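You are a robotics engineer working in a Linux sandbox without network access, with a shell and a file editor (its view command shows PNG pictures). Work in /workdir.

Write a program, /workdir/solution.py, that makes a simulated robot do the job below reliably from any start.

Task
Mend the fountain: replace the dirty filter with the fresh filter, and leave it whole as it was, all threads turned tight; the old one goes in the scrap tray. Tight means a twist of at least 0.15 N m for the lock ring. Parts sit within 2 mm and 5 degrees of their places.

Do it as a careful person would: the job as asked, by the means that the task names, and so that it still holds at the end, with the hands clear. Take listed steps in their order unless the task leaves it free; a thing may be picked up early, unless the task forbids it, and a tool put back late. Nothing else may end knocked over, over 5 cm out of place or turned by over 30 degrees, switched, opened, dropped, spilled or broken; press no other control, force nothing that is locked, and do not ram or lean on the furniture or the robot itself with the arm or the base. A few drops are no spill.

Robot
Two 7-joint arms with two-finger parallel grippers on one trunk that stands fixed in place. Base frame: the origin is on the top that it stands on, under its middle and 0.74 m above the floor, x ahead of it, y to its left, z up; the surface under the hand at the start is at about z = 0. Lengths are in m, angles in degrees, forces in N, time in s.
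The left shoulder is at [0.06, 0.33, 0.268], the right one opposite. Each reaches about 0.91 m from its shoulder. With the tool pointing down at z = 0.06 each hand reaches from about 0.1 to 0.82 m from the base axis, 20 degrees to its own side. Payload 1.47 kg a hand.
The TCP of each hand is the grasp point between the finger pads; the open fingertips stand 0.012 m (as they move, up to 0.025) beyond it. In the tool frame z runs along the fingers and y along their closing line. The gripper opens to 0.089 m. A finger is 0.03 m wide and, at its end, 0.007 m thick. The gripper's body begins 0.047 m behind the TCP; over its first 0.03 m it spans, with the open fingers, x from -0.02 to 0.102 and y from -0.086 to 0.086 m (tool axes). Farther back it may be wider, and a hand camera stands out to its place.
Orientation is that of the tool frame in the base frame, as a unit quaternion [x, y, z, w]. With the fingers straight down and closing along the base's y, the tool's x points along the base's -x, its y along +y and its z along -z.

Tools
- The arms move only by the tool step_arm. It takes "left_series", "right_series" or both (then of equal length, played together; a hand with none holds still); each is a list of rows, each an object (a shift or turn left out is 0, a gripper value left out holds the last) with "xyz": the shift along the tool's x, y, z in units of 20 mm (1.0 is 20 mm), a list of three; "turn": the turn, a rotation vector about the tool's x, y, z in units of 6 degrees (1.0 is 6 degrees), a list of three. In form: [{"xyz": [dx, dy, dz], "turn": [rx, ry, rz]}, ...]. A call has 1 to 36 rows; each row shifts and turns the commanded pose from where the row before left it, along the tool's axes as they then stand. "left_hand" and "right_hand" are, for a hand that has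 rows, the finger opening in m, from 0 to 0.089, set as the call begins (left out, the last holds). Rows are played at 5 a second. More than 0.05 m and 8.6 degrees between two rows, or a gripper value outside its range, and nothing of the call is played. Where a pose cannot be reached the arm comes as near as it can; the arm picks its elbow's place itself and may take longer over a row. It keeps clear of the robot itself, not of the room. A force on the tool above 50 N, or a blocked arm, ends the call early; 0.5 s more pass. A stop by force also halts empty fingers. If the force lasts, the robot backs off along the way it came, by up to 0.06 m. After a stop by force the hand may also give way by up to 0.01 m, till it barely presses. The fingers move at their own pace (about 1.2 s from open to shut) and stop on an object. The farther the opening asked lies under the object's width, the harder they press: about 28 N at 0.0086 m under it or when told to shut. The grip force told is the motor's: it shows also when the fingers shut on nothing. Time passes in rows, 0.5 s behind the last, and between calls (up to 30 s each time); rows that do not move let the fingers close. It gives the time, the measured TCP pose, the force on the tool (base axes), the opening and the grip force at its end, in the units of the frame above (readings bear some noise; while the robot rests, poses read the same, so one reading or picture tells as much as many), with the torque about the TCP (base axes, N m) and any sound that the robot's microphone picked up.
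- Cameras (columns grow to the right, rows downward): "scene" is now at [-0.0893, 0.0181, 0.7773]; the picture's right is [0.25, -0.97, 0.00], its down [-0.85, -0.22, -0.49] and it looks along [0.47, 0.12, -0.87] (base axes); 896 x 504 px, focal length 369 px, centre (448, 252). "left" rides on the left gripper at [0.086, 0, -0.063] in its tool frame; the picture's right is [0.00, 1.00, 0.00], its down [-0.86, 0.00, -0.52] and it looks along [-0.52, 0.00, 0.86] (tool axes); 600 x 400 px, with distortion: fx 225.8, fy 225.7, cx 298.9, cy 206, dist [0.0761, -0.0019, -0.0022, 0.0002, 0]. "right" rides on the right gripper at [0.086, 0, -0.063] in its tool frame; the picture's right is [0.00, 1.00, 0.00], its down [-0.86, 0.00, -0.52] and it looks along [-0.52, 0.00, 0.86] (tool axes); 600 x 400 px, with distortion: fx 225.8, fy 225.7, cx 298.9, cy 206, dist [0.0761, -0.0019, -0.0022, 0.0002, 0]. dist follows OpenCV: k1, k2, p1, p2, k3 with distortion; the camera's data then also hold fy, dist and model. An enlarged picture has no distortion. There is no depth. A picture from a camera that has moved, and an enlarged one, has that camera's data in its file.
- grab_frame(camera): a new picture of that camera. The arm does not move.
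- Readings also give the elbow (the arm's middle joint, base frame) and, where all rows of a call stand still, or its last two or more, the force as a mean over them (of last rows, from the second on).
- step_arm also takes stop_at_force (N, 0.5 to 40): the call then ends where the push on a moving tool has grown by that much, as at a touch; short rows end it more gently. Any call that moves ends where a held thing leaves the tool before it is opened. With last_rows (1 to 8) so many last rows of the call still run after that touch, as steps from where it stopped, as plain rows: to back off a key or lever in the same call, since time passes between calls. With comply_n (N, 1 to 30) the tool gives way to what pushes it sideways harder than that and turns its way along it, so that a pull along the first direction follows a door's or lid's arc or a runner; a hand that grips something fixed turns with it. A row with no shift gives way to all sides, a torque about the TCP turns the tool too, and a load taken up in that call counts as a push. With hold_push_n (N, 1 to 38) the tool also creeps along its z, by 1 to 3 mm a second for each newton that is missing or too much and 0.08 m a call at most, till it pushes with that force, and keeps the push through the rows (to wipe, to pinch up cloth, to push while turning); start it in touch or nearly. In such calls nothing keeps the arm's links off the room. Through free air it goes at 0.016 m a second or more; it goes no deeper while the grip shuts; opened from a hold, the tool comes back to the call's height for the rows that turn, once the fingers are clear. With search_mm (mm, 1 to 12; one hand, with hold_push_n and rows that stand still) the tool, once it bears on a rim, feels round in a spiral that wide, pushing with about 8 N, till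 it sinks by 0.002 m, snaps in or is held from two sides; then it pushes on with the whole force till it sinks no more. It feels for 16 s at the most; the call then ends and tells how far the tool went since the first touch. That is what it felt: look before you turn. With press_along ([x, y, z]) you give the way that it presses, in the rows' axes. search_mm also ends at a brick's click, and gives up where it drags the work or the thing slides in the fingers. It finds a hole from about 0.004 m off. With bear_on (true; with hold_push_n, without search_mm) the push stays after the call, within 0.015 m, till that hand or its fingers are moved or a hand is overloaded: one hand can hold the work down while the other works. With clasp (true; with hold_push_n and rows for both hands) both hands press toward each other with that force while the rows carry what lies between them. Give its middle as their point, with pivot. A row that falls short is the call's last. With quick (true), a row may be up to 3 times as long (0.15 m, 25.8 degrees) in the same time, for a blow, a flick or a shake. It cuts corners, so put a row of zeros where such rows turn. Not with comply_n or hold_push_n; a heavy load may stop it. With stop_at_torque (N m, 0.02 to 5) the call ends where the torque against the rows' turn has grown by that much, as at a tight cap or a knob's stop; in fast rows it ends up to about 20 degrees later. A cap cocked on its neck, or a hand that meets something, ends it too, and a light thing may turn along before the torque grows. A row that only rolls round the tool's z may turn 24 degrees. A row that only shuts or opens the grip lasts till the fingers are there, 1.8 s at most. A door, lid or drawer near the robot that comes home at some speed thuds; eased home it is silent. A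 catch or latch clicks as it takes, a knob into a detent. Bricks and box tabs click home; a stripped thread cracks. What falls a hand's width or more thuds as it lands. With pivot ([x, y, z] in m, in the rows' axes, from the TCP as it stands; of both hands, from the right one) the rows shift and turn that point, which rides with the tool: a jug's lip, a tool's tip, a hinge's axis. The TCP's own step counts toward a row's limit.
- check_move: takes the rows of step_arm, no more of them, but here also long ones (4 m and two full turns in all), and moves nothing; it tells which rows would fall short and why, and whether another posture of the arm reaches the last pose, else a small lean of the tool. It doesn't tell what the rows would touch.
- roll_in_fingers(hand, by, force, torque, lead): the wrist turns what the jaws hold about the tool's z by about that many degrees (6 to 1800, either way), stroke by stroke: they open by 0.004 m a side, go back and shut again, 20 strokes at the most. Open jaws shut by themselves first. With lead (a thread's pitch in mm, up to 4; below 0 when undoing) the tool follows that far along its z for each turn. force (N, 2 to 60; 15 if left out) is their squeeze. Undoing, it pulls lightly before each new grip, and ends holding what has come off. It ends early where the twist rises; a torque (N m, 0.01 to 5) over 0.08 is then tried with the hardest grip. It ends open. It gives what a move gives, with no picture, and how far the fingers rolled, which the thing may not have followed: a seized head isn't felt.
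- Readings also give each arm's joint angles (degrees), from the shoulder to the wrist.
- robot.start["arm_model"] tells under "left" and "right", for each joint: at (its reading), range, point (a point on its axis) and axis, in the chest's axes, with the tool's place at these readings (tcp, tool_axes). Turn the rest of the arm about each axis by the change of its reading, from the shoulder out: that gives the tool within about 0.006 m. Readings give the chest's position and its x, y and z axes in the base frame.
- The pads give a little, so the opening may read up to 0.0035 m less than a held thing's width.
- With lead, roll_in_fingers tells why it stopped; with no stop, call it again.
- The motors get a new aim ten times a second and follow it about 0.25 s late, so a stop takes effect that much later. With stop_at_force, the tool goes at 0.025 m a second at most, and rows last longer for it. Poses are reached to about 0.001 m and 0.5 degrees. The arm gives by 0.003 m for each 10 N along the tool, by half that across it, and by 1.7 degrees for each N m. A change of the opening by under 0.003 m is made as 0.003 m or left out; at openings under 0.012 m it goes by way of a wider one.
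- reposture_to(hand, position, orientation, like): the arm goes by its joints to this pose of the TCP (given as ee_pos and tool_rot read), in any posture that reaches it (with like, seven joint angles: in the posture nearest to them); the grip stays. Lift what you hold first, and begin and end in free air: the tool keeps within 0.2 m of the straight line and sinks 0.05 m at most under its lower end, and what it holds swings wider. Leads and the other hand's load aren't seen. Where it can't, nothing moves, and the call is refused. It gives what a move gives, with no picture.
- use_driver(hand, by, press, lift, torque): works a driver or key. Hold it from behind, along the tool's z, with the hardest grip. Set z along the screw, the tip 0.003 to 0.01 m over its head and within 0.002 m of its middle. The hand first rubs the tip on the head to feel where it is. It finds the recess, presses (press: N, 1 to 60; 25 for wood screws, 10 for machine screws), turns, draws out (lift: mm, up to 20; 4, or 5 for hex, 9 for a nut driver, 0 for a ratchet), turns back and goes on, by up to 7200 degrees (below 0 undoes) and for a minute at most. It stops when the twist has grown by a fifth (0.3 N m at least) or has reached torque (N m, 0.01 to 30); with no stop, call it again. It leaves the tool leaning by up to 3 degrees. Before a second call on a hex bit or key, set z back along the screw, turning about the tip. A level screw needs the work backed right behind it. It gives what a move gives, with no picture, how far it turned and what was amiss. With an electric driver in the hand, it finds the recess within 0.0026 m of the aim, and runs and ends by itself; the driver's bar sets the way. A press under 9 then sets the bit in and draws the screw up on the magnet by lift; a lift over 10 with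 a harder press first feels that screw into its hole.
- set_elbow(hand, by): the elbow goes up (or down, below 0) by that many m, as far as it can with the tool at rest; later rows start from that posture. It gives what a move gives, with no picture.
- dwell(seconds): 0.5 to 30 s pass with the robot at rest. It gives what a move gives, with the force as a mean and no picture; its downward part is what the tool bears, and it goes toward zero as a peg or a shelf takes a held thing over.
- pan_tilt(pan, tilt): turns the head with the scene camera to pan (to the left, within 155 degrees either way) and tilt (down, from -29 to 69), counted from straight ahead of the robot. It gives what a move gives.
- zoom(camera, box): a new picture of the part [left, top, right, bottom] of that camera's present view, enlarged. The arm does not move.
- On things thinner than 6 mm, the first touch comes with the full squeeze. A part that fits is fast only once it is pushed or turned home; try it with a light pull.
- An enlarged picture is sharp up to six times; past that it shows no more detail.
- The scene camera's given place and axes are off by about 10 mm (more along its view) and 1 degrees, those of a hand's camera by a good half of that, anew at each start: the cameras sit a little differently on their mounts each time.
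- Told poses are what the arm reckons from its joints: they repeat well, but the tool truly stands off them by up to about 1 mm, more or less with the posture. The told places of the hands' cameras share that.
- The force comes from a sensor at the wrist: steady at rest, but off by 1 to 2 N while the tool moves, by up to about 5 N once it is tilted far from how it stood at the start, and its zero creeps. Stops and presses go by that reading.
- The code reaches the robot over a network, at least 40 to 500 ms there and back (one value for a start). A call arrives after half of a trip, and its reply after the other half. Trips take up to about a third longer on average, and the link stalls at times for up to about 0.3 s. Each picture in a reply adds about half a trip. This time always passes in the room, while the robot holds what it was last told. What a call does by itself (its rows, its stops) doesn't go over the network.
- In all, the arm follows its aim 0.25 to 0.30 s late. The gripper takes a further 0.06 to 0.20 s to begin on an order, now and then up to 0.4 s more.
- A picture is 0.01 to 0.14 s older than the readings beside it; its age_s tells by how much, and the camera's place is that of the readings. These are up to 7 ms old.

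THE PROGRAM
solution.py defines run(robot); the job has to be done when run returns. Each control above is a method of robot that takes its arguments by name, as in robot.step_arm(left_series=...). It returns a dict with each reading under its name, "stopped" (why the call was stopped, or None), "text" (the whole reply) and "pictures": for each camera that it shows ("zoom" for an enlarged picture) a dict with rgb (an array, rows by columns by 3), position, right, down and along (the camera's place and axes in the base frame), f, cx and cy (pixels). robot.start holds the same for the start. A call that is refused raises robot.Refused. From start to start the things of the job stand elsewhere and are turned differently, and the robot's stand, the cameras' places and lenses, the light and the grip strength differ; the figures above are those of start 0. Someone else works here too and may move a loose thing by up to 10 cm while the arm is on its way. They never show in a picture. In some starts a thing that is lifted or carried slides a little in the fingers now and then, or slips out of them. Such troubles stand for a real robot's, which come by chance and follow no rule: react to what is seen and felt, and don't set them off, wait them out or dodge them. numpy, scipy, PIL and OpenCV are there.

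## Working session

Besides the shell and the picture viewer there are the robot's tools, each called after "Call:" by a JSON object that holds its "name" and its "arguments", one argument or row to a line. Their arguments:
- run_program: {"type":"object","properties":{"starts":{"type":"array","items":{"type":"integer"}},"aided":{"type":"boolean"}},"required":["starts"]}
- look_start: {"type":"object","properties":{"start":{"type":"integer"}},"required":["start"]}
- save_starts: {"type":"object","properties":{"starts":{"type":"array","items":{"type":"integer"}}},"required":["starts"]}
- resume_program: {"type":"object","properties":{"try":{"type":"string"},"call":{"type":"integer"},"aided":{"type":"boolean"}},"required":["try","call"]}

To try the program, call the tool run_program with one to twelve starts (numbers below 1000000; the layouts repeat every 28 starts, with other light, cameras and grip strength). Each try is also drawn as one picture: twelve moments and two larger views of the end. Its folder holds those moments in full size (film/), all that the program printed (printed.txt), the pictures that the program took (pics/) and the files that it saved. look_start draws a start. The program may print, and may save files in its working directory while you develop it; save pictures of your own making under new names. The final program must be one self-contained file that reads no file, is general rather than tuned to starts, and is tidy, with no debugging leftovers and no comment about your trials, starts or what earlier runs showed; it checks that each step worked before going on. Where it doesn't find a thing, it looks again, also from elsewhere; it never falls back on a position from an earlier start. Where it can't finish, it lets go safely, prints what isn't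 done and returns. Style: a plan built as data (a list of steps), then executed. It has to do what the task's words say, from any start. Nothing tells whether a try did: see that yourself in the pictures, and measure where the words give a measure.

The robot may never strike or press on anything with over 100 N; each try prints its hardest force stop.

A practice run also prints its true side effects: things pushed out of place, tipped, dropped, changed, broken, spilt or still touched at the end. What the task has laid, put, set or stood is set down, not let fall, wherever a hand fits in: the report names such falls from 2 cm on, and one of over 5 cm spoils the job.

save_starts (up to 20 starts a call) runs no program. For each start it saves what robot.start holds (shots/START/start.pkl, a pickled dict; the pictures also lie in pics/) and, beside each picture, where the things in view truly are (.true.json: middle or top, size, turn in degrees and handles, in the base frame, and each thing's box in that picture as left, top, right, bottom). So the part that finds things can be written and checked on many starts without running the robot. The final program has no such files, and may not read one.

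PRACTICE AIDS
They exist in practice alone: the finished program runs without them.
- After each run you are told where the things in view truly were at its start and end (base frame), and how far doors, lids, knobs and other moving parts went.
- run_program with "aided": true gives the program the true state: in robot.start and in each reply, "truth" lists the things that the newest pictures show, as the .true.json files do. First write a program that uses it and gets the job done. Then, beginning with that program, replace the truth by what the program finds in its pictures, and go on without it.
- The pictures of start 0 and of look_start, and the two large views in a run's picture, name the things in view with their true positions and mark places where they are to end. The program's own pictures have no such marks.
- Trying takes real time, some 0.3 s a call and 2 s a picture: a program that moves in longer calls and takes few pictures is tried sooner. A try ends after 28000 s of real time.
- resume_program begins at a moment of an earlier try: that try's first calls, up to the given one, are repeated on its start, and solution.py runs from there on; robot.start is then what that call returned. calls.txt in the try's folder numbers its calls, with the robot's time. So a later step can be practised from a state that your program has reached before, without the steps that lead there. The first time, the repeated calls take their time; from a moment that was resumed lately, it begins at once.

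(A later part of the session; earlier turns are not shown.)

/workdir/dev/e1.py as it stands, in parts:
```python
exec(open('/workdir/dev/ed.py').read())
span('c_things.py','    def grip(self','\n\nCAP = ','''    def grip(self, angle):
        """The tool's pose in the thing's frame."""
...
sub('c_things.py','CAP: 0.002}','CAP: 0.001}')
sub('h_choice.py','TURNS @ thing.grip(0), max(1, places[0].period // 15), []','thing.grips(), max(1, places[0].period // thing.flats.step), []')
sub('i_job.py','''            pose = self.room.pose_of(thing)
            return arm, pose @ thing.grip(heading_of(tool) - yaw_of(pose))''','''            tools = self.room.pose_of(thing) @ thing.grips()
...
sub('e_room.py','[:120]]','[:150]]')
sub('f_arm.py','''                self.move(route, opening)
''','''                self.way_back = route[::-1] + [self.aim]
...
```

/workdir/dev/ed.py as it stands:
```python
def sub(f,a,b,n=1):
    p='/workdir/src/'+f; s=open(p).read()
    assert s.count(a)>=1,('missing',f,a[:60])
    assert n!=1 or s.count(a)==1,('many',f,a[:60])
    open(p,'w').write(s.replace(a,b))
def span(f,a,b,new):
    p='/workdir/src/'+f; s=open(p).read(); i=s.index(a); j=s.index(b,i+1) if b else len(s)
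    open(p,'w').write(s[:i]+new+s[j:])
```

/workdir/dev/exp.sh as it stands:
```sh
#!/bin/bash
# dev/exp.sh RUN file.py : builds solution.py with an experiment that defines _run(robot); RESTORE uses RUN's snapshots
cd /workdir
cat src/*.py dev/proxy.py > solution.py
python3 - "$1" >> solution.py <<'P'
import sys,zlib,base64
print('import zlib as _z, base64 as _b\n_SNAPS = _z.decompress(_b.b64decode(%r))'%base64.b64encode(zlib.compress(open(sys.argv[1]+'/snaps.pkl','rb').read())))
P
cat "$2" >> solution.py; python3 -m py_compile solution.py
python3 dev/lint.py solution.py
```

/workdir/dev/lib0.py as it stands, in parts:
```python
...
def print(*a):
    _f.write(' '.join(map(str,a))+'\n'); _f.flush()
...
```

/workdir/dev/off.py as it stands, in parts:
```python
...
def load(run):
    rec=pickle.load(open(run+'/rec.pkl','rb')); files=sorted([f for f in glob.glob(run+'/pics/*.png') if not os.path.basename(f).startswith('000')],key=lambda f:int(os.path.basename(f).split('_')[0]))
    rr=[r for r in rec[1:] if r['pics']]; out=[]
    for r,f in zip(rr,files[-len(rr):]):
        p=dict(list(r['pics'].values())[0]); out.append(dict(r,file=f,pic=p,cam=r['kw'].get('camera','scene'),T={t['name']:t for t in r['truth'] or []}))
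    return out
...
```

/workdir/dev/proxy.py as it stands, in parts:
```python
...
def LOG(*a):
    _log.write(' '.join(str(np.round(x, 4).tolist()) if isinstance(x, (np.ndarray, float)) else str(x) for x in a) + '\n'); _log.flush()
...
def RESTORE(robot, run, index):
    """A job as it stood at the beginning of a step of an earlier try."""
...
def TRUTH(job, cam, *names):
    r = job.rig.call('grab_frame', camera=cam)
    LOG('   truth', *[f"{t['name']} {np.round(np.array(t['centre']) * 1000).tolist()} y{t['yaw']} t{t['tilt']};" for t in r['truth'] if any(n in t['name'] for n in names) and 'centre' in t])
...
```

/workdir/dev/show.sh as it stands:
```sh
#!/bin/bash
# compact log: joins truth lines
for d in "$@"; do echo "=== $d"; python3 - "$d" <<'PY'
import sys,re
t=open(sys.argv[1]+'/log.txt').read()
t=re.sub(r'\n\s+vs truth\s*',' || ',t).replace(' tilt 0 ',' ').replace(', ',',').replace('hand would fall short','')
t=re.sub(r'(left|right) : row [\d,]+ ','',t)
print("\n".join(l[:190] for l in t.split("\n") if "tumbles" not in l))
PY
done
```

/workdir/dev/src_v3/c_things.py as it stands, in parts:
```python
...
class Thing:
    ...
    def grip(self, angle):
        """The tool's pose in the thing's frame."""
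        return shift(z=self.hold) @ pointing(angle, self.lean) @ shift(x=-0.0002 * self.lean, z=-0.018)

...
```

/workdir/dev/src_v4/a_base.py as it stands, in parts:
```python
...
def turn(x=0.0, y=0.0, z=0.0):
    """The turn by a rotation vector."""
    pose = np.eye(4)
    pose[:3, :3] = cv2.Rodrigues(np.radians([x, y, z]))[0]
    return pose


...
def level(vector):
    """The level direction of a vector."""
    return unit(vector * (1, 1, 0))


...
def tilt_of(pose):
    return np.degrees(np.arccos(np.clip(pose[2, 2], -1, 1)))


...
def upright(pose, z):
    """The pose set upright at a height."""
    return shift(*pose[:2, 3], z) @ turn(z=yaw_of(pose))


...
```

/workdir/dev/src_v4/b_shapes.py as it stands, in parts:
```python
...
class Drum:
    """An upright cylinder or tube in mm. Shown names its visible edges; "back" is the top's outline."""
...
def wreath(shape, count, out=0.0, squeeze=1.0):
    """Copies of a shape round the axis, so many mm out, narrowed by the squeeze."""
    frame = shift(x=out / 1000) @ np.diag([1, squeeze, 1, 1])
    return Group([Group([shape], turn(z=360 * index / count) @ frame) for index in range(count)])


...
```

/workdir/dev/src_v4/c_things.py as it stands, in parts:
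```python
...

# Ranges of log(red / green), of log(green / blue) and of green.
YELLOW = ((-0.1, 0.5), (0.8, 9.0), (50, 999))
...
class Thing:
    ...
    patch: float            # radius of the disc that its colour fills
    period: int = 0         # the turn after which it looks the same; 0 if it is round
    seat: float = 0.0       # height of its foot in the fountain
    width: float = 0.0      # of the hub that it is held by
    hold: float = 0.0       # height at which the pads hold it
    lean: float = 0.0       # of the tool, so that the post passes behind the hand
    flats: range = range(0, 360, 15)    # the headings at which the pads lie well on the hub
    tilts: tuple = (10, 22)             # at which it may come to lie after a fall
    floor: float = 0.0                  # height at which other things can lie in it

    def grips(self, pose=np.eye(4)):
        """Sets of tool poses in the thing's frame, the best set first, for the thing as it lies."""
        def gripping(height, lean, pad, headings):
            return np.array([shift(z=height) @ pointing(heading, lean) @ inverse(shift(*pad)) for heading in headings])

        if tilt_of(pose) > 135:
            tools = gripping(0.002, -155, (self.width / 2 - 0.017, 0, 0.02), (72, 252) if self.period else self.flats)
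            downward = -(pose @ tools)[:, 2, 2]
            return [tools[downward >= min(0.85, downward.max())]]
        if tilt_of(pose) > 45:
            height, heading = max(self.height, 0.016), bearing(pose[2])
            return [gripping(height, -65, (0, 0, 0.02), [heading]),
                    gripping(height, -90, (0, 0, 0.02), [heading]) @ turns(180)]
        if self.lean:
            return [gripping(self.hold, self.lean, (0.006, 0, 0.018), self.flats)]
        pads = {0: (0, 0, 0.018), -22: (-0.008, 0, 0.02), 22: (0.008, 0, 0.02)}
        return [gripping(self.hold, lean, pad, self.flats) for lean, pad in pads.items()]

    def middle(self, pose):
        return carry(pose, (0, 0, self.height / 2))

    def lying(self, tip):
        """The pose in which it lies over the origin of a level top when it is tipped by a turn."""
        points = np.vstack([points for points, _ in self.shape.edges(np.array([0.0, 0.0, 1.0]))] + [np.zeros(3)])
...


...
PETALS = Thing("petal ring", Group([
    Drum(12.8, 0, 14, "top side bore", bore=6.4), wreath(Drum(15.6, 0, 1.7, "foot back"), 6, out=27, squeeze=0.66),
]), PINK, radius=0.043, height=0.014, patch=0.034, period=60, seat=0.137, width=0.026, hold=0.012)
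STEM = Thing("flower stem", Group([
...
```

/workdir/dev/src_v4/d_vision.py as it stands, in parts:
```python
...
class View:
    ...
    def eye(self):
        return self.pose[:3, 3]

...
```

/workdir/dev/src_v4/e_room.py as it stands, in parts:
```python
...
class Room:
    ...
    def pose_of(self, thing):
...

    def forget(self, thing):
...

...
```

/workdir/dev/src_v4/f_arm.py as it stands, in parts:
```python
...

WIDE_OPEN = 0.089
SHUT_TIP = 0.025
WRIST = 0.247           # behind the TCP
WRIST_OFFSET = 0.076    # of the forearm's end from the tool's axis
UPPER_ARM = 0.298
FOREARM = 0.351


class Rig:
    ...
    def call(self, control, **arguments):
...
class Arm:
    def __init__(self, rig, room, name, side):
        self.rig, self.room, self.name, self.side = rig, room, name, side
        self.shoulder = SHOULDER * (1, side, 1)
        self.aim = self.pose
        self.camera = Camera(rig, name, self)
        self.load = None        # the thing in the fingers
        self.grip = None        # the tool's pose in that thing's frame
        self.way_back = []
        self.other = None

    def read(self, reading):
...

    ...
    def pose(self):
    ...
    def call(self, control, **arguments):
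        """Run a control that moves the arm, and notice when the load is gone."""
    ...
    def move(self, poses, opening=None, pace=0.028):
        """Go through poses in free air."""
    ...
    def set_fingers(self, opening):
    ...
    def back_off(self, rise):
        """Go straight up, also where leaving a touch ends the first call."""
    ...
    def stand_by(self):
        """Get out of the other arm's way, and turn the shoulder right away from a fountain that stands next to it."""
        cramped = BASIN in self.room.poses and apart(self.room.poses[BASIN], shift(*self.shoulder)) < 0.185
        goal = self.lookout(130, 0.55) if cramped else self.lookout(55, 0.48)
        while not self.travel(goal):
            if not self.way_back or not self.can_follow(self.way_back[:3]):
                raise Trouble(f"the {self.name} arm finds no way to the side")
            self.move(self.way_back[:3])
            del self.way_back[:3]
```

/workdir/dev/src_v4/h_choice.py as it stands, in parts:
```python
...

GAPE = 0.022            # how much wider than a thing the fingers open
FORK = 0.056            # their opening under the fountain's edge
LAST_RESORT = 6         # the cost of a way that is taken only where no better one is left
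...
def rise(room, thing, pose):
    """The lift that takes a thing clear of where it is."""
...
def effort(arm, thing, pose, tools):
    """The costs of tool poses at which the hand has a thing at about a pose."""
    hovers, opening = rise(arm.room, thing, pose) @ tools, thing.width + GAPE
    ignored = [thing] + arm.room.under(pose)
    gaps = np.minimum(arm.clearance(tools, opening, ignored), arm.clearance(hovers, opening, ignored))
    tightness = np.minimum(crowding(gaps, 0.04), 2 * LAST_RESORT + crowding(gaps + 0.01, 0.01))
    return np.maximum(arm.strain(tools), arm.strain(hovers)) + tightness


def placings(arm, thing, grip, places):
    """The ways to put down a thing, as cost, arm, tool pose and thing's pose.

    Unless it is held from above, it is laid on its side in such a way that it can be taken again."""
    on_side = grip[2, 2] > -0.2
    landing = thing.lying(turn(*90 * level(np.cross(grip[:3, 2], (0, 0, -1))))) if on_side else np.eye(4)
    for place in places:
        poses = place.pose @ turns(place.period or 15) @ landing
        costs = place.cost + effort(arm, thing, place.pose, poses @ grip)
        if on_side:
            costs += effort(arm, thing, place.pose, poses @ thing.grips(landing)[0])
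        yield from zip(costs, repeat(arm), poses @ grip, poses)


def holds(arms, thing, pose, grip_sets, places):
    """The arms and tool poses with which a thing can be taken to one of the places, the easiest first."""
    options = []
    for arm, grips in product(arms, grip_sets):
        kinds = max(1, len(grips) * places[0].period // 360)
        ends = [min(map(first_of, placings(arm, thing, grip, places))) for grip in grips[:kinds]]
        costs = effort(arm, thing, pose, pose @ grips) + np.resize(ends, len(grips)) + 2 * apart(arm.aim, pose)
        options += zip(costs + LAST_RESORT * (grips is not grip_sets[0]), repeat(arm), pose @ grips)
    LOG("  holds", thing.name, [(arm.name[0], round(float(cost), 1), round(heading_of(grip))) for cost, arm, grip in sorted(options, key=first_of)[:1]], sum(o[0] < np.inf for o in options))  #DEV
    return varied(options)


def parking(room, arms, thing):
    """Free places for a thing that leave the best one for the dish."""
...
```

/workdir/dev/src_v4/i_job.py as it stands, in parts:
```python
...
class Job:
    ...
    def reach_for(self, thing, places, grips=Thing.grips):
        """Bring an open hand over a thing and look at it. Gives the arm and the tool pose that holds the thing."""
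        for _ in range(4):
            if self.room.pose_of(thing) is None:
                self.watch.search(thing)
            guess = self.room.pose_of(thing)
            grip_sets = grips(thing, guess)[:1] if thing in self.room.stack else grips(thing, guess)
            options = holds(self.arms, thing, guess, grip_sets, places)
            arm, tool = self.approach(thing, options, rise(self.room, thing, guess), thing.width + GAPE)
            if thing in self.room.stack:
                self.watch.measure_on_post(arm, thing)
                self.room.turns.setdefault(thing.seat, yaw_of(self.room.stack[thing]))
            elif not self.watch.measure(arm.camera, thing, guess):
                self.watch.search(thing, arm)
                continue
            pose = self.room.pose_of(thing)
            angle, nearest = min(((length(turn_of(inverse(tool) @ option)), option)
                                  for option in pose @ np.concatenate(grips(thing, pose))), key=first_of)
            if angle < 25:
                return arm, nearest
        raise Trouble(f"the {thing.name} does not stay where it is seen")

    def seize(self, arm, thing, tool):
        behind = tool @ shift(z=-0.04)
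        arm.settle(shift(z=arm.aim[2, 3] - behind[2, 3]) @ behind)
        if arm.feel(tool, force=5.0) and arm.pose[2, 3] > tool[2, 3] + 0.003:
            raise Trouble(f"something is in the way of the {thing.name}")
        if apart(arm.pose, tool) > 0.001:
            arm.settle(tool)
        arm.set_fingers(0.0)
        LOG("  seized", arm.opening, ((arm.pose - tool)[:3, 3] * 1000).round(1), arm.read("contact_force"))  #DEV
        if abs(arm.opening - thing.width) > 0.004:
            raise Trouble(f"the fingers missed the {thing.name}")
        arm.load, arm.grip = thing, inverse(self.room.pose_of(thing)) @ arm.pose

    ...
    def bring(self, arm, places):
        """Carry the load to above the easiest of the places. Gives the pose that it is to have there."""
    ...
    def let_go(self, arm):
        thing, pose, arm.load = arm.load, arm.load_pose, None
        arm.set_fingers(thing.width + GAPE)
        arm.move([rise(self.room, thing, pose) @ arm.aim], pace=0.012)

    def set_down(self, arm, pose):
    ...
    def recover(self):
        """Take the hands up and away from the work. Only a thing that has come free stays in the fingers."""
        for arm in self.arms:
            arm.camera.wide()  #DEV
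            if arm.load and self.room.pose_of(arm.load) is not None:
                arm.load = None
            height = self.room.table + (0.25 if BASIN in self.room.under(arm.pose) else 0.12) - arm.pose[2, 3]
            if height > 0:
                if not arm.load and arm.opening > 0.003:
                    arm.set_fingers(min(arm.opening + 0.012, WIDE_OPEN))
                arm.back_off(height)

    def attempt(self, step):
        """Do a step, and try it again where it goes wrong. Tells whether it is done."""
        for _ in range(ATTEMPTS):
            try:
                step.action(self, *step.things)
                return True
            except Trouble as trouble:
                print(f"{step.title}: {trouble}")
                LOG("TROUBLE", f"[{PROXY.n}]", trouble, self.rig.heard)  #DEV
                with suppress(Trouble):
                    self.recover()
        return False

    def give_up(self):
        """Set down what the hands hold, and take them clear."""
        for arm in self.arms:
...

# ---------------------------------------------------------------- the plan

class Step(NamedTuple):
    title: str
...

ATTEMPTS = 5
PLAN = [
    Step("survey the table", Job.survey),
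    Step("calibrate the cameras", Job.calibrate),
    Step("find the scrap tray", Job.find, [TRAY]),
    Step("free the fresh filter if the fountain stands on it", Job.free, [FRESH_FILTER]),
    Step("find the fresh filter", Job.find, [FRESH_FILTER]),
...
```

```bash
cd /workdir && python3 - <<'E'
import pickle,numpy as np
for run,ns in(('061',(82,140,298,333)),('062',(82,140,298))):
    rec=pickle.load(open(f'runs/044_start{int(run)}/rec.pkl','rb'))
    for n in ns:
        s=rec[n]['state']; print(run,n,*[(s[h+'_joint angles'],s[h+'_ee_pos']) for h in('left','right')])
E
cat dev/proxy.py; cat dev/x.py; cat dev/ed.py; sed -n 1,200p src/a_base.py | grep -n "^def \|^class \|^[A-Za-z_]* =" | tr '\n' ';'
```

```text
061 82 ([-9.9, -24.0, -36.4, 116.1, -20.0, 59.5, 14.5], [0.3354, 0.7235, 0.3978]) ([58.7, 16.7, 13.7, 92.9, -4.1, 71.3, 93.1], [0.2462, 0.194, 0.2479])
061 140 ([42.0, -2.5, 8.4, 148.4, 1.5, 33.5, -10.8], [0.2986, 0.0413, 0.0767]) ([-12.3, 18.2, -61.1, 74.0, -157.3, -72.7, 164.4], [0.3345, -0.723, 0.3974])
061 298 ([18.7, -22.9, 23.7, 138.4, -1.9, 90.9, -22.0], [0.2475, 0.1897, 0.2207]) ([-12.1, 18.4, -61.6, 74.1, -156.9, -72.7, 164.2], [0.3345, -0.723, 0.3974])
061 333 ([-28.9, -20.4, -21.4, 116.8, -11.1, 57.4, 8.2], [0.3351, 0.7226, 0.3991]) ([86.9, 13.4, -69.5, 130.4, -162.6, -46.2, 140.8], [0.3331, -0.2023, 0.1184])
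062 82 ([-1.3, -26.8, -42.0, 115.7, -25.5, 61.3, 18.5], [0.3362, 0.7231, 0.3981]) ([32.5, 5.9, 43.6, 108.5, -4.5, 67.5, -122.5], [0.1944, 0.1467, 0.2476])
062 140 ([-1.4, -26.8, -42.0, 115.7, -25.5, 61.3, 18.5], [0.336, 0.7231, 0.398]) ([12.0, -12.6, 60.1, 161.4, 24.6, 27.2, 9.7], [0.18, -0.0492, 0.0398])
062 298 ([-4.5, -25.3, -39.9, 115.7, -23.4, 60.6, 17.2], [0.3374, 0.7229, 0.3976]) ([43.3, 7.8, 32.5, 114.9, -5.4, 58.5, 41.6], [0.1935, 0.1464, 0.193])


# ======== development wrapper (not part of the final program) ========
import pickle as _pk, traceback as _tb, time as _time
_log = open('log.txt', 'w')
def LOG(*a):
    _log.write(' '.join(str(np.round(x, 4).tolist()) if isinstance(x, (np.ndarray, float)) else str(x) for x in a) + '\n'); _log.flush()
class _Proxy:
    def __init__(s, robot):
        s._r = robot; s.Refused = robot.Refused; s.start = robot.start; s.rec = []; s.state = {}; s.n = 0; s.truth = {}; s.real = {}; s.snaps = {}
        s._note('start', {}, robot.start)
    def _note(s, name, kw, r):
        if 'time' in r: s.state = {k: v for k, v in r.items() if k.startswith(('left_', 'right_', 'time'))}
        for t in r.get('truth') or []: s.truth[t['name']] = dict(t, n=s.n)
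        pics = {c: {k: v for k, v in p.items() if k != 'rgb'} for c, p in r['pictures'].items()}
        extra = {k: v for k, v in r.items() if not (k.startswith(('left_', 'right_', 'chest', 'head', 'stopped ')) or k in ('text', 'time', 'truth', 'pictures', 'arm_model') or 'joints allow' in k) and v}
        s.rec.append(dict(n=s.n, name=name, kw={k: (len(v) if 'series' in k else v) for k, v in kw.items()}, state=s.state, truth=r.get('truth'), pics=pics, extra=extra, text=r.get('text')))
        if r.get('heard'): LOG('  HEARD', r['heard'], f'[{s.n}]')
        if r.get('stopped') and name == 'step_arm' and 'stop_at_force' not in kw: LOG('  STOPPED', f'[{s.n}]', r['stopped'])
    def __getattr__(s, name):
        def call(**kw):
            t0 = _time.time(); s.n += 1
            try: r = getattr(s._r, name)(**kw)
            except s.Refused as e:
                LOG('REFUSED', name, e); raise
            k = s.real.setdefault(name, [0, 0]); k[0] += 1; k[1] = round(k[1] + _time.time() - t0, 1)
            s._note(name, kw, r); return r
        return call
_run = run
def run(robot):
    global PROXY
    PROXY = _Proxy(robot); t0 = _time.time()
    try: _run(PROXY)
    except Exception: LOG(_tb.format_exc()); raise
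    finally:
        LOG('real', round(_time.time() - t0), 'cpu', round(_time.process_time()), PROXY.real)
        _pk.dump(PROXY.rec, open('rec.pkl', 'wb')); _pk.dump(PROXY.snaps, open('snaps.pkl', 'wb'))
def SNAP(job):
    r = job.room; cams = [job.watch.head] + [a.camera for a in job.arms]
    return dict(table=r.table, poses={t.name: p for t, p in r.poses.items()}, stack={t.name: p for t, p in r.stack.items()}, turns=dict(r.turns),
                heights=(r.heights / LAYER).round().astype(np.uint8), cams=[(c.lens, c.size, c.mount, c.error) for c in cams], heard=job.rig.heard)
def STEP(job, index):
    LOG(f"[{PROXY.n}] t={job.rig.readings['time']}", index, PLAN[index].title)
    PROXY.snaps[index] = (PROXY.n, SNAP(job))
def CMP(thing, pose):
    t = PROXY.truth.get({'fountain': 'fountain basin'}.get(thing.name, thing.name))
    if t is None or pose is None: return LOG('      vs truth', f'[{PROXY.n}]')
    c = carry(pose, (0, 0, 0.08 if thing is BASIN else thing.height / 2))
    LOG('      vs truth', '' if t['n'] == PROXY.n else '(old)', ((c - t['centre']) * 1000).round(1), round(float(wrap(yaw_of(pose) - t['yaw'], thing.period))) if thing.period else '', 'tilt', t['tilt'], f'[{PROXY.n}]')
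def RESTORE(robot, run, index):
    """A job as it stood at the beginning of a step of an earlier try."""
    s = _pk.loads(_SNAPS)[index][1]; things = {t.name: t for t in STACK + [FRESH_FILTER, BASIN, TRAY]}
    fake = dict(f=1, cx=0, cy=0, rgb=np.zeros((2, 2, 3)), right=[1, 0, 0], down=[0, 1, 0], along=[0, 0, 1], position=[0, 0, 0])
    robot.start = dict(robot.start, pictures={n: fake for n in ('scene', 'left', 'right')})
    if 'left_ee_pos' not in robot.start: robot.start = dict(robot.dwell(seconds=0.5), pictures=robot.start['pictures'])
    job = Job(robot); r = job.room
    r.table, r.turns, r.heights = s['table'], s['turns'], s['heights'] * LAYER
    r.poses = {things[k]: v for k, v in s['poses'].items()}; r.stack = {things[k]: v for k, v in s['stack'].items()}
    for c, v in zip([job.watch.head] + [a.camera for a in job.arms], s['cams']): c.lens, c.size, c.mount, c.error = v
    job.rig.heard = s['heard']
    return job
def TRUTH(job, cam, *names):
    r = job.rig.call('grab_frame', camera=cam)
    LOG('   truth', *[f"{t['name']} {np.round(np.array(t['centre']) * 1000).tolist()} y{t['yaw']} t{t['tilt']};" for t in r['truth'] if any(n in t['name'] for n in names) and 'centre' in t])
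def STATE(arm, tag=''):
    LOG(tag, 'p', (arm.pose[:3, 3] * 1000).round(1), 'F', arm.read('contact_force'), 'T', arm.read('ft_torque'), 'w', round(arm.opening * 1000, 1), str(arm.rig.readings.get('stopped') or '')[:90])
def _run(robot):
    job = RESTORE(robot, None, 10); room = job.room
    for thing, lean in ((RING, 45), (STEM, 25), (CAP, 31)):
        LOG('==== tip', thing.name, lean, PROXY.n)
        pose = room.poses[thing]
        G = np.array([shift(z=thing.hold + .002) @ pointing(h, lean) @ shift(-.008, 0, -.02) for h in thing.flats])
        arm, tool = job.reach_for(thing, [Place(pose)], lambda t, p: [G])
        job.seize(arm, thing, tool); arm.back_off(0.06); room.forget(thing)
        opts = []
        for place in room.spots(thing):
            tools = place.pose @ shift(z=0.045) @ turns(15) @ pointing(0, -65 if lean < 30 else -82)
            opts += zip(place.cost + effort(arm, thing, place.pose, tools), repeat(arm), tools)
        for _, tool in varied(opts):
            if arm.travel(shift(z=0.05) @ tool, then=[tool]): break
        else: return LOG('no way')
        arm.feel(tool, beyond=0.03, force=3.0); P = arm.load_pose; job.let_go(arm); room.lose(thing, P)
        TRUTH(job, arm.name, thing.name)
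        n = PROXY.n; ok = job.attempt(Step('park', Job.park, [thing])); LOG('==== park', thing.name, n, ok)
        TRUTH(job, 'scene', thing.name)
        if not ok: job.give_up()
def sub(f,a,b,n=1):
    p='/workdir/src/'+f; s=open(p).read()
    assert s.count(a)>=1,('missing',f,a[:60])
    assert n!=1 or s.count(a)==1,('many',f,a[:60])
    open(p,'w').write(s.replace(a,b))
def span(f,a,b,new):
    p='/workdir/src/'+f; s=open(p).read(); i=s.index(a); j=s.index(b,i+1) if b else len(s)
    open(p,'w').write(s[:i]+new+s[j:])
20:first_of = itemgetter(0);23:class Trouble(Exception):;29:def shift(x=0.0, y=0.0, z=0.0):;35:def turn(x=0.0, y=0.0, z=0.0):;42:def inverse(pose):;46:def carry(pose, points):;50:def turn_of(pose):;54:def nudged(pose, change):;59:def length(vectors):;63:def unit(vectors):;67:def level(vector):;72:def wrap(angle, period=360):;76:def bearing(vectors):;80:def around(radius, angles, z=0.0):;85:def tilt_of(pose):;89:def yaw_of(poses):;93:def upright(pose, z):;98:def apart(first, second):;103:def pointing(heading, lean=0.0):;108:def heading_of(tools):;112:def turns(step, period=360):;116:def about(point, change):;121:def strides(poses, pace, degrees=7.0):;
```

```bash
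cd /workdir && sed -n 1,150p src/d_vision.py; cat dev/env.py | head -60
```

```text
# ---------------------------------------------------------------- seeing

# How far a fit may stray from its guess: shifts in mm and turns, in the base axes.
FREE = (10, 10, 10, 8, 8, 20)
LYING = (10, 10, 1, 0.5, 0.5, 20)
FALLEN = (10, 10, 2, 8, 8, 20)
STRUNG = (0.7, 0.7, 3, 2, 2, 20)
CENTRED = (1, 1, 0.01, 0.01, 0.01, 0.01)
HELD = (0.5, 0.5, 0.5, 0.7, 0.7, 2)
SLID = (2, 2, 2, 4, 4, 4)


def told_pose(picture):
    pose = np.eye(4)
    pose[:3] = np.transpose([picture[key] for key in ("right", "down", "along", "position")])
    return pose


def lens_of(picture):
    matrix = np.array([[picture["f"], 0, picture["cx"]], [0, picture["f"], picture["cy"]], [0, 0, 1]])
    return matrix, np.array(picture.get("dist", np.zeros(5)), float)


class View:
    """An undistorted picture with its camera's pose, its edges, and the shapes that block it."""

    def __init__(self, picture, camera, blockers):
        self.focal, self.centre = picture["f"], np.array([picture["cx"], picture["cy"]])
        self.told, self.camera, self.blockers = told_pose(picture), camera, blockers
        self.rgb = cv2.GaussianBlur(cv2.undistort(picture["rgb"], *lens_of(picture)).astype(np.float32), (0, 0), 1.0)
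        slope = (cv2.Scharr(self.rgb, -1, 1, 0) + 1j * cv2.Scharr(self.rgb, -1, 0, 1)) / 32
        self.power, self.grain = (np.abs(slope) ** 2).sum(2), (slope ** 2).sum(2)
        self.noise = max(6 * np.median(self.power), 4.0)

    @property
    def pose(self):
        return self.told @ self.camera.error

    @property
    def eye(self):
        return self.pose[:3, 3]

    def behind(self, shape, pose):
        view = copy(self)
        view.blockers = self.blockers + [Group([shape], pose)]
        return view

    def past_load(self):
        arm = self.camera.arm
        return self.behind(arm.load.shape, arm.load_pose) if arm and arm.load else self

    def project(self, points):
        local = (points - self.eye) @ self.pose[:3, :3]
        return self.centre + self.focal * local[..., :2] / local[..., 2:].clip(1e-3)

    def shows(self, points):
        pixels = self.project(points)
        seen = ((pixels > 3) & (pixels < np.array(self.rgb.shape[1::-1]) - 4)).all(1)
        for blocker in self.blockers:
            seen &= ~blocker.hides(points, self.eye)
        return seen

    def hues(self):
        red, green, blue = np.moveaxis(self.rgb + 4, 2, 0)
        return np.log(red / green), np.log(green / blue), green

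    def mask(self, colour):
        return np.all([(low < value) & (value < high) for value, (low, high) in zip(self.hues(), colour)], 0)

    def bare_table(self):
        """The pixels in wide, plain stretches of wood. Clay pots are a little redder than the wood around them."""
        wood, redness = ndimage.binary_erosion(ndimage.binary_closing(self.mask(WOOD)), iterations=2), self.hues()[0]
        if wood.any():
            clay = ndimage.binary_opening(redness > np.percentile(redness[wood], 75) + 0.1, iterations=2)
            wood &= ~ndimage.maximum_filter(clay, 11)
        stretch = ndimage.label(ndimage.binary_erosion(wood & (self.power < (0.065 * self.rgb[..., 1]) ** 2)))[0]
        wide = (stretch > 0) & (np.bincount(stretch.ravel())[stretch] > 1000)
        return wood & ndimage.binary_closing(wide, iterations=5)

    def edges(self, shape, pose):
        """The points and directions of a shape's visible edges."""
        points, ways = map(np.concatenate, zip(*Group([shape], pose).edges(self.eye)))
        seen = self.behind(shape, pose).shows(points)
        return points[seen], ways[seen]

    def across(self, points, ways):
        """The pixels of edge points, and the directions across their edges."""
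        pixels = self.project(points)
        return pixels, unit(self.project(points + 1e-4 * ways) - pixels)[..., ::-1] * (1, -1)

    def match(self, pixels, normals, width):
        """How far the picture's nearest edge lies from each pixel, and how clear it is."""
        steps = np.linspace(-2.5, 2.5, 21) * width
        grain = sample(self.grain, pixels[:, None] + steps[:, None] * normals[:, None])
        strength = (grain * (normals @ (1, -1j))[:, None] ** 2).real.clip(0)
        weight = (strength if width < 2 else np.sqrt(strength * self.noise)) * np.exp(-0.5 * (steps / width) ** 2)
        peak = weight.max(1)
        return weight ** 2 @ steps / ((weight ** 2).sum(1) + 1e-9), peak / (peak + self.noise)

    def refine(self, shape, pose, slack, widths=(0.002, 0.001, 0.0005, 0.0003)):
        """Pull a shape's edges onto the picture's. Gives the share of them that match, and the pose."""
        moved = np.zeros(6)
        stiffness = np.array([*np.array(slack[:3]) / 1000, *np.radians(slack[3:])]) ** -2.0
        for width in widths:
            points, ways = self.edges(shape, pose)
            if len(points) < 20:
                return 0.0, pose
            reach = max(1.2, width * self.focal / length(points.mean(0) - self.eye))
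            for _ in range(5):
                pixels, normals = self.across(points, ways)
                gap, trust = self.match(pixels, normals, reach)
                by_shift = ((self.project(points + 1e-5 * np.eye(3)[:, None]) - pixels) * normals).sum(2).T / 1e-5
                slope = np.hstack([by_shift, np.cross(points - pose[:3, 3], by_shift)])
                weighted = slope.T * trust / (reach ** 2 + 2 * gap ** 2) / 10
                step = np.linalg.solve(weighted @ slope + np.diag(stiffness), weighted @ gap - moved * stiffness)
                change = shift(*step[:3]) @ about(pose[:3, 3], turn(*np.degrees(step[3:])))
                moved, pose, points, ways = moved + step, change @ pose, carry(change, points), ways @ change[:3, :3].T
        grain = sample(self.grain, pixels) * (normals @ (1, -1j)) ** 2
        matches = trust * (np.abs(gap) < reach) * (np.abs(np.angle(grain)) < 0.6)
        by_direction = np.linalg.eigvals(np.linalg.pinv(normals.T @ normals) @ (normals.T * matches) @ normals).real
        return float(min(matches.mean(), 1.5 * by_direction.min())), pose

    def fit(self, shape, guesses, offsets, slack, step=0.002):
        """The best fit of a shape, from each of the guesses shifted by each of the offsets."""
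        blur = max(0.8, 0.5 * step * self.focal / length(guesses[0][:3, 3] - self.eye))
        field = ndimage.gaussian_filter(self.grain / (self.power + self.noise), blur)
        rough = []
        for guess in guesses:
            points, ways = self.edges(shape, guess)
            if len(points) >= 20:
                stride = len(points) // 150 + 1
                pixels, normals = self.across(points[::stride] + offsets[:, None], ways[::stride])
                scores = (sample(field, pixels) * (normals @ (1, -1j)) ** 2).real.mean(1)
                rough.append((scores.max(), shift(*offsets[scores.argmax()]) @ guess))
        fits = [self.refine(shape, pose, slack) for _, pose in sorted(rough, key=first_of)[-3:]]
        return max(fits, key=first_of, default=(0.0, guesses[0]))

    def has_colour(self, thing, pose):
        """Whether about the thing's hue is at a pose, at any brightness."""
        points = carry(pose, thing.shape.faces)
        pixels = self.project(points[self.shows(points)])
        return len(pixels) < 4 or sample(self.mask(np.add(thing.colour[:2], (-0.04, 0.04))), pixels).mean() > 0.45

    def patches(self, thing, z):
        """Places at a height where the thing's colour fills a patch of its size, the likeliest first."""
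        cells = ground(0.004, z)
        mask = sample(self.mask(thing.colour), self.project(cells))
        inner, outer = thing.patch / 0.004, 1.2 * thing.patch / 0.004 + 3
import glob as _g
LOG=print
for _f in sorted(_g.glob('/workdir/src/*.py')): exec(compile(open(_f).read(),_f,'exec'))
exec(open('/workdir/dev/off.py').read())
def view_of(r,err=np.eye(4)):
    h=r['cam']; p=picture(r)
    return View(p,type('C',(),dict(error=err,name=h))(),[] if h=='scene' else [Group([fingers(r['state'][h+'_width'])],tool_of(r['state'],h))])
def big(v,S,P,k=2,im=None,col=(255,0,0)):
    if im is None: im=cv2.resize(v.rgb.astype(np.uint8),None,fx=k,fy=k,interpolation=cv2.INTER_CUBIC)
    return dots(im,(v.project(v.edges(S,P)[0])+0.5)*k-0.5,col)
def truth0(s):
    T={}
    for c in('scene','left','right'): T.update({t['name']:t for t in json.load(open(f'/workdir/shots/{s%28}/pics/000_{c}.true.json'))['things']})
    return T
THINGS={t.name:t for t in STACK+[FRESH_FILTER,BASIN,TRAY]}
def room_of(run,index):
    S=pickle.load(open(run+'/snaps.pkl','rb')); s=S[min(index,max(S))][1]; r=Room()
    r.table,r.turns,r.heights=s['table'],s['turns'],s['heights']*LAYER
    r.poses={THINGS[k]:v for k,v in s['poses'].items()}; r.stack={THINGS[k]:v for k,v in s['stack'].items()}
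    return r
def errs_of(run):
    S=pickle.load(open(run+'/snaps.pkl','rb')); return dict(zip(('scene','left','right'),[c[3] for c in S[max(S)][1]['cams']]))
def draw_room(r,k=4,tag=''):
    H=r.heights[::-1,::-1]; im=cv2.cvtColor(cv2.resize((255-H/TALLEST*200-(H>0)*30).astype(np.uint8),None,fx=k,fy=k,interpolation=cv2.INTER_NEAREST),cv2.COLOR_GRAY2RGB)
    px=lambda x,y:(int((0.945-y)*100*k),int((0.845-x)*100*k))
    for th,(x,y,rad,top) in list(r.pillars())+[(None,p) for p in ROBOT_PILLARS]:
        cv2.circle(im,px(x,y),int(rad*100*k),(255,0,0) if th else (0,0,255),1)
        if th and th is not POST and th not in r.stack: cv2.putText(im,th.name.split()[-1][:3],px(x,y),0,.4,(0,120,0))
    cv2.putText(im,tag,(5,20),0,.6,(255,255,0)); return im
def fake_job(run,index,n):
    room=room_of(run,index); rec=pickle.load(open(run+'/rec.pkl','rb'))
    pic=dict(f=1,cx=0,cy=0,rgb=np.zeros((2,2,3)),right=[1,0,0],down=[0,1,0],along=[0,0,1],position=[0,0,0])
    rob=type('R',(),dict(start=dict(rec[n]['state'],pictures={k:pic for k in('scene','left','right')})))()
    job=Job(rob); job.room.__dict__.update(room.__dict__); return job,rec
```

```bash
cd /workdir && cat > dev/e2.py <<'E'
exec(open('/workdir/dev/ed.py').read())
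sub('c_things.py','''    floor: float = 0.0                  # height at which other things can lie in it
''','''    floor: float = 0.0                  # height at which other things can lie in it
    spread: float = 0.0                 # of a skirt that covers the hub when it is upside down
''')
sub('c_things.py','''        if tilt_of(pose) > 135:
            tools''','''        if tilt_of(pose) > 135 and self.spread:
            return [gripping(0.001, 115, (-0.009, 0, 0.003), range(0, 360, self.period))]
        if tilt_of(pose) > 135:
            tools''')
sub('c_things.py','''    def middle(self, pose):''','''    def span(self, pose):
        """Its width between the pads when it is taken from a pose."""
        return self.spread if tilt_of(pose) > 135 and self.spread else self.width

    def opening(self, pose):
        return min(self.span(pose) + GAPE, WIDE_OPEN)

    def middle(self, pose):''')
sub('c_things.py','''Drum(12.8, 0, 14, "top side bore", bore=6.4), wreath(''','''Drum(12.8, 0, 14, "top side bore exit", bore=6.4),
    wreath(''')
sub('c_things.py','''seat=0.137, width=0.026, hold=0.012)''','''seat=0.137, width=0.026, hold=0.012,
    tilts=(10, 22, 180), spread=0.074)''')
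sub('c_things.py','''# Ranges of log''','''WIDE_OPEN = 0.089
GAPE = 0.022            # how much wider than a thing the fingers open

# Ranges of log''')
sub('f_arm.py','WIDE_OPEN = 0.089\n','')
sub('h_choice.py','GAPE = 0.022            # how much wider than a thing the fingers open\n','')
sub('h_choice.py','@ tools, thing.width + GAPE','@ tools, thing.opening(pose)')
sub('h_choice.py','''    Unless it is held from above, it is laid on its side in such a way that it can be taken again."""
    on_side = grip[2, 2] > -0.2
    landing = thing.lying(turn(*90 * level(np.cross(grip[:3, 2], (0, 0, -1))))) if on_side else np.eye(4)''',
'''    Unless it is held from above, it is laid on its side in such a way that it can be taken again,
    or stood on its skirt's edge so that it tips upright."""
    on_side, tilt = grip[2, 2] > -0.2, 70 if thing.spread else 90
    landing = thing.lying(turn(*tilt * level(np.cross(grip[:3, 2], (0, 0, -1))))) if on_side else np.eye(4)''')
sub('h_choice.py','''        if on_side:
            costs +=''','''        if on_side and not thing.spread:
            costs +=''')
sub('h_choice.py','''        options += zip(costs + LAST_RESORT * (grips is not grip_sets[0]), repeat(arm), pose @ grips)''',
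'''        costs += LAST_RESORT * ((grips is not grip_sets[0]) + arm.put_aside.count(thing))
        options += zip(costs, repeat(arm), pose @ grips)''')
sub('i_job.py','rise(self.room, thing, guess), thing.width + GAPE)','rise(self.room, thing, guess), thing.opening(guess))')
sub('i_job.py','''        if abs(arm.opening - thing.width) > 0.004:''','''        if abs(arm.opening - thing.span(self.room.pose_of(thing))) > 0.004:''')
sub('i_job.py','''        arm.set_fingers(thing.width + GAPE)
        arm.move([rise''','''        arm.set_fingers(min(arm.opening + GAPE, WIDE_OPEN))
        arm.move([rise''')
sub('i_job.py','''                arm.back_off(height)
''','''                arm.back_off(height)
            if arm.flipped:
                arm.stand_by()

    def empty_hands(self):
        for arm in self.arms:
            if arm.load:
                arm.put_aside.append(arm.load)
                self.set_down(arm, self.bring(arm, parking(self.room, self.arms, arm.load)))
''')
span('i_job.py','    def attempt(self, step):','\n\n# ---------------------------------------------------------------- the plan','''    def attempt(self, step):
        """Do a step, and try it again where it goes wrong, at last from the beginning. Tells whether it is done."""
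        for count in range(ATTEMPTS):
            try:
                step.action(self, *step.things)
                return True
            except Trouble as trouble:
                print(f"{step.title}: {trouble}")
                LOG("TROUBLE", f"[{PROXY.n}]", trouble, self.rig.heard)  #DEV
                with suppress(Trouble):
                    self.recover()
                    if count >= 2:
                        self.empty_hands()
        return False
''')
sub('i_job.py','''            job.give_up()
''','''            job.attempt(PLAN[-1])
''')
sub('i_job.py','ATTEMPTS = 5','ATTEMPTS = 6')
sub('f_arm.py','''        self.way_back = []
''','''        self.put_aside = []     # the things that it had to set down again
        self.way_back = []
''')
sub('f_arm.py','''    @property
    def load_pose(self):''','''    @property
    def flipped(self):
        """Whether the wrist has turned over into the posture in which it reaches less."""
        roll, bend = self.read("joint angles")[4:6]
        return abs(roll) > 90 and bend < -20

    @property
    def load_pose(self):''')
sub('f_arm.py','''            del self.way_back[:3]
''','''            del self.way_back[:3]
        if self.flipped:
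            self.call("reposture_to", hand=self.name, position=goal[:3, 3].tolist(), like=EASY_POSTURE,
                      orientation=Rotation.from_matrix(goal[:3, :3]).as_quat().tolist())
''')
sub('f_arm.py','''FOREARM = 0.351
''','''FOREARM = 0.351
EASY_POSTURE = [0, -20, 0, 115, 0, 60, 0]
''')
E
python3 dev/e2.py && grep -n "spread" src/*.py | grep -v "spread(" | cut -c1-140; python3 - <<'E'
import pickle,numpy as np,glob
for run in glob.glob('/workdir/runs/04[34]_start*'):
    rec=pickle.load(open(f'{run}/rec.pkl','rb')); seen=set()
    for r in rec:
        for h in('left','right'):
            p=r['state'][h+'_ee_pos']
            if p[0]<-0.25 and h not in seen: seen.add(h); print(run,h,r['state'][h+'_joint angles'],p)
E
```

```text
src/b_shapes.py:46:            spread = np.degrees(np.arccos(self.radius / length(eye[:2])))
src/b_shapes.py:47:            for angle in bearing(eye) + np.array([spread, -spread]):
src/c_things.py:37:    spread: float = 0.0                 # of a skirt that covers the hub when it is upside down
src/c_things.py:44:        if tilt_of(pose) > 135 and self.spread:
src/c_things.py:61:        return self.spread if tilt_of(pose) > 135 and self.spread else self.width
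src/c_things.py:83:    tilts=(10, 22, 180), spread=0.074)
src/h_choice.py:45:    on_side, tilt = grip[2, 2] > -0.2, 70 if thing.spread else 90
src/h_choice.py:50:        if on_side and not thing.spread:
/workdir/runs/044_start54 left [-79.7, -8.3, -46.9, 104.2, -8.4, 56.2, 5.6] [-0.2941, 0.7497, 0.3983]
/workdir/runs/044_start52 left [-72.2, -8.9, -53.4, 103.4, -9.7, 57.1, 6.4] [-0.2929, 0.7514, 0.3987]
```

```bash
cd /workdir && sed -i 's/self\.spread/self.skirt/g; s/thing\.spread/thing.skirt/g; s/spread=0.074/skirt=0.074/; s/    spread: float = 0.0                 # of a skirt that covers the hub when it is upside down/    skirt: float = 0.0                  # width of what covers the hub when it is upside down/; s/70 if thing.skirt else 90/75 if thing.skirt else 90/' src/*.py && cat > dev/e2.py <<'E'
exec(open('/workdir/dev/ed.py').read())
sub('i_job.py','''            job.attempt(PLAN[-1])
''','''            job.give_up()
''')
sub('i_job.py','''                        self.empty_hands()
        return False
''','''                        self.empty_hands()
        return False

    def give_up(self):
        for action in (self.empty_hands, self.withdraw):
            with suppress(Trouble):
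                action()
''')
E
python3 dev/e2.py; cat > dev/x.py <<'E'
def _run(robot):
    job = RESTORE(robot, None, 6); room = job.room
    room.forget(PETALS); room.fallen.add(PETALS)
    job.recover()
    LOG('ok', job.attempt(PLAN[6]))
    TRUTH(job, 'scene', 'petal')
E
dev/exp.sh runs/044_start53 dev/x.py; sed -n '120,124p' runs/044_start53/calls.txt | cut -c1-100
```

```text
120 225.9 s step_arm
121 226.9 s check_move
122 231.2 s step_arm
123 231.3 s grab_frame
124 231.4 s grab_frame
```

Call:
{"name": "resume_program", "arguments": {
  "try": "044_start53",
  "call": 122,
  "aided": true
}}

```text
start 53: the program ran to its end; ended at 381 s after 84 calls; force stops 0; side effects: none; picture: runs/045_start53/film.png
truly, at the start (base frame, m): fountain basin middle [0.204, 0.084, 0.075], turned -79.0 degrees; drinking dish middle [0.204, 0.084, 0.076], turned -79.0 degrees; fresh filter middle [0.256, -0.194, 0.006], turned -99.0 degrees; flower stem middle [0.204, 0.084, 0.117], turned -79.0 degrees; petal ring middle [0.204, 0.084, 0.139], turned -79.0 degrees; lock ring middle [0.204, 0.084, 0.095], turned -79.0 degrees; nozzle cap middle [0.204, 0.084, 0.155], turned -79.0 degrees; scrap top [0.333, 0.355, -0.001], turned -94.0 degrees; fountain leaflet middle [0.591, 0.065, 0.127], turned -92.0 degrees; scrap tray middle [0.333, 0.355, 0.006], turned -94.0 degrees
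truly, at the end (base frame, m): fountain basin middle [0.204, 0.084, 0.075], turned -79.0 degrees; drinking dish middle [0.204, 0.084, 0.076], turned -79.0 degrees; fresh filter middle [0.256, -0.194, 0.006], turned -99.0 degrees; flower stem middle [0.203, 0.085, 0.117], turned -79.0 degrees; petal ring middle [0.36, -0.019, 0.002], turned 60.0 degrees; lock ring middle [0.204, 0.084, 0.095], turned -79.0 degrees; nozzle cap middle [0.36, 0.161, 0.003], turned -76.0 degrees; dirty filter middle [0.204, 0.084, 0.058], turned -79.0 degrees; scrap top [0.333, 0.355, -0.001], turned -94.0 degrees; fountain leaflet middle [0.591, 0.065, 0.127], turned -92.0 degrees; clay flowerpot middle [0.424, 0.6, 0.048], turned -94.0 degrees; scrap tray middle [0.333, 0.355, 0.006], turned -94.0 degrees; steel cat dish middle [0.605, -0.324, 0.016], turned -94.0 degrees; steel cat dish middle [0.337, -0.447, 0.016], turned -94.0 degrees
take off the petal ring: the petal ring is not seen where it was put
take off the petal ring: the fingers missed the petal ring
```

```bash
cd /workdir && dev/show.sh runs/045_start53 | cut -c1-200;  python3 dev/rec.py runs/045_start53 10 50 petal | cut -c1-190; ls runs/045_start53/pics | grep zoom.png | tr '\n' ' '
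```

```text
=== runs/045_start53
  HEARD thud [0]
  search petal ring scene 0.72
  measure petal ring 0.81 180 || [-1.7,0.7,0.3] -4 tilt 180 [9]
  holds petal ring [('r',4.5,124)] 3
  measure petal ring 0.86 179 || [0.3,-0.5,-0.3] 2 tilt 180 [18]
  seized 0.0749 [0.0,0.1,0.8] [-0.4,-0.1,1.0]
  load right petal ring 0.64 0.62 [-0.3,-0.2,-0.3] [0.1,0.1,0.0] || [-0.3,-0.1,-0.1] 1 tilt 75 [35]
  set down True [-0.3,-0.4,1.0] [0.4166,-0.2241,0.0358]
  measure petal ring 0.0 0 || [19.0,-30.0,-0.4] -2 [40]
TROUBLE [40] the petal ring is not seen where it was put pop
  search petal ring scene 0.78
  measure petal ring 0.89 0 || [-0.1,-0.2,-0.5] 0 [50]
  holds petal ring [('r',3.0,167)] 123
  measure petal ring 0.89 0 || [-0.3,-0.2,-0.0] -1 [54]
  seized 0.0 [-0.3,-0.0,-0.1] [-0.1,-0.2,0.2]
TROUBLE [57] the fingers missed the petal ring pop
  holds petal ring [('r',1.0,166)] 123
  measure petal ring 0.0 0 || [-4.3,-91.2,-0.4] -2 [63]
  search petal ring right 0.87
  measure petal ring 0.83 0 || [0.4,-0.3,-0.4] 0 [65]
  holds petal ring [('r',1.8,-28)] 103
  measure petal ring 0.84 0 || [0.4,0.1,0.0] 0 [70]
  seized 0.0251 [-0.1,0.3,-0.6] [0.0,-0.3,0.3]
  load right petal ring 0.85 0.84 [-0.3,0.2,-0.5] [-0.0,0.0,3.0] || [-0.2,-0.2,-0.2] 0 [78]
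  set down True [-0.1,0.3,0.7] [0.36,-0.02,-0.0054]
  measure petal ring 0.87 0 || [-0.2,-0.7,0.2] 0 [83]
ok True
   truth petal ring [360.0,-19.0,2.0] y60.0 t0;
real 122 cpu 28 {'grab_frame': [10,7.9],'check_move': [8,6.5],'step_arm': [48,66.5],'set_elbow': [7,5.5],'zoom': [11,7.9]}

11 step_ r series=1 hand=0.089 p 335.2,-723.1,398.6 z 0.25,-0.35,-0.90 yaw 125.1 F -0.1,-0.4,0.4 T 0.09,0.00,0.02 w88.8  
12 step_ r series=6 hand=0.089 p 420.9,-604.9,321.8 z 0.33,-0.47,-0.82 yaw 124.7 F -0.2,-0.4,0.6 T 0.13,-0.01,0.05 w88.8  
13 set_e r
14 step_ r series=6 hand=0.089 p 461.5,-473.7,245.3 z 0.41,-0.58,-0.70 yaw 124.8 F -0.2,-0.3,0.2 T 0.10,-0.01,0.05 w88.8  
15 step_ r series=6 hand=0.089 p 460.4,-344.2,168.6 z 0.46,-0.68,-0.57 yaw 124.3 F -0.3,-0.9,0.8 T 0.20,0.03,0.11 w88.8  
16 step_ r series=6 hand=0.089 p 419.3,-229.4,92.1 z 0.52,-0.75,-0.41 yaw 124.6 F -0.5,-0.4,0.9 T 0.18,0.05,0.09 w88.8  
17 step_ r series=1 hand=0.089 p 419.1,-229.8,92.1 z 0.52,-0.75,-0.42 yaw 124.7 F -0.3,-0.4,1.0 T 0.18,0.06,0.07 w88.8  
18 zoom r ring 420.0,-229.0,2.0 y125.0 t180
19 step_ r series=5 p 399.0,-199.8,92.3 z 0.52,-0.75,-0.41 yaw 124.6 F -0.2,-0.4,0.9 T 0.18,0.07,0.05 w88.8  
20 step_ r series=1 p 400.1,-199.7,92.4 z 0.52,-0.75,-0.41 yaw 124.6 F -0.6,-0.4,0.6 T 0.13,0.01,0.10 w88.8  
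21 step_ r series=20 force=5.0 p 420.5,-230.0,17.6 z 0.52,-0.75,-0.41 yaw 124.4 F 0.0,-0.1,0.3 T 0.09,0.04,0.00 w88.8  
22 step_ r series=1 hand=0.0 p 420.8,-230.1,18.0 z 0.52,-0.75,-0.41 yaw 124.6 F -0.4,-0.1,1.0 T 0.12,0.02,0.06 w74.9  
23 step_ r series=19 force=11.0 p 420.5,-230.6,92.2 z 0.52,-0.75,-0.41 yaw 124.4 F -0.2,-0.1,0.9 T 0.17,0.07,0.03 w74.9  
25 step_ r series=1 p 420.5,-230.6,92.1 z 0.52,-0.75,-0.41 yaw 124.4 F -0.2,0.0,0.6 T 0.14,0.06,0.02 w74.9  
26 step_ r series=5 p 419.6,-227.8,94.7 z 0.67,-0.33,-0.67 yaw 153.7 F 0.1,-1.0,0.1 T 0.14,0.04,0.08 w74.9  
27 step_ r series=5 p 418.7,-226.3,97.2 z 0.51,0.03,-0.86 yaw -177.2 F 0.0,-0.8,-0.1 T 0.09,-0.02,0.04 w74.9  
28 set_e r
29 step_ r series=5 p 416.4,-223.1,99.1 z 0.19,0.12,-0.97 yaw -147.6 F -0.5,-0.8,-0.3 T 0.10,-0.09,0.01 w74.9  
30 set_e r
31 step_ r series=5 p 414.6,-221.0,102.8 z -0.04,-0.08,-1.00 yaw -118.6 F 0.0,0.2,0.3 T -0.02,-0.01,0.01 w74.9  
32 step_ r series=5 p 414.1,-218.9,105.5 z 0.01,-0.38,-0.92 yaw -89.1 F -0.1,0.2,1.0 T 0.06,-0.03,0.03 w74.9  
33 step_ r series=5 p 411.8,-216.4,107.5 z 0.32,-0.56,-0.77 yaw -59.9 F -0.2,-0.1,0.2 T 0.08,-0.02,0.04 w74.9  
34 step_ r series=1 p 412.1,-216.6,107.3 z 0.32,-0.56,-0.77 yaw -60.1 F -0.2,-0.3,0.2 T 0.10,-0.01,0.04 w74.9  
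35 zoom r ring 420.0,-230.0,113.0 y119.0 t75
36 step_ r series=4 p 412.1,-217.0,66.8 z 0.32,-0.56,-0.77 yaw -60.0 F -0.4,-0.2,0.6 T 0.13,-0.01,0.05 w74.9  
37 step_ r series=18 force=3.0 p 412.1,-216.9,32.9 z 0.33,-0.56,-0.76 yaw -60.1 F -0.1,0.1,0.9 T 0.10,0.02,0.02 w74.9 in row 12 : the force on the tool change 
38 step_ r series=1 hand=0.089 p 412.1,-217.0,32.8 z 0.33,-0.56,-0.76 yaw -60.1 F -0.4,-0.2,0.6 T 0.11,-0.01,0.05 w88.8  
39 step_ r series=7 p 412.2,-216.2,107.9 z 0.32,-0.56,-0.76 yaw -60.1 F -0.3,0.2,0.9 T 0.08,0.00,0.02 w88.8  
40 zoom r ring 401.0,-200.0,2.0 y122.0 t0
41 grab_ l ring 401.0,-200.0,2.0 y122.0 t0
42 grab_ r ring 401.0,-200.0,2.0 y122.0 t0
43 step_ r series=1 hand=0.089 p 412.4,-216.2,107.8 z 0.33,-0.56,-0.76 yaw -60.1 F -0.5,-0.3,0.5 T 0.11,-0.03,0.06 w88.8  
44 step_ r series=2 p 412.2,-216.4,114.6 z 0.32,-0.56,-0.76 yaw -60.2 F 0.2,-0.1,0.5 T 0.09,0.05,0.00 w88.8  
46 step_ r series=22 p 424.3,-599.2,328.9 z 0.15,-0.04,-0.99 yaw 168.8 F -0.1,-0.1,0.3 T 0.02,-0.01,0.01 w88.8  
47 step_ r series=8 p 336.1,-722.9,399.1 z 0.24,-0.35,-0.91 yaw 125.0 F 0.0,-0.1,0.3 T 0.05,0.00,0.02 w88.8  
48 set_e r
49 grab_ s ring 401.0,-200.0,2.0 y122.0 t0
50 zoom s ring 401.0,-200.0,2.0 y122.0 t0
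159_zoom.png 169_zoom.png 188_zoom.png 193_zoom.png 204_zoom.png 208_zoom.png 218_zoom.png 220_zoom.png 226_zoom.png 235_zoom.png 240_zoom.png 
```

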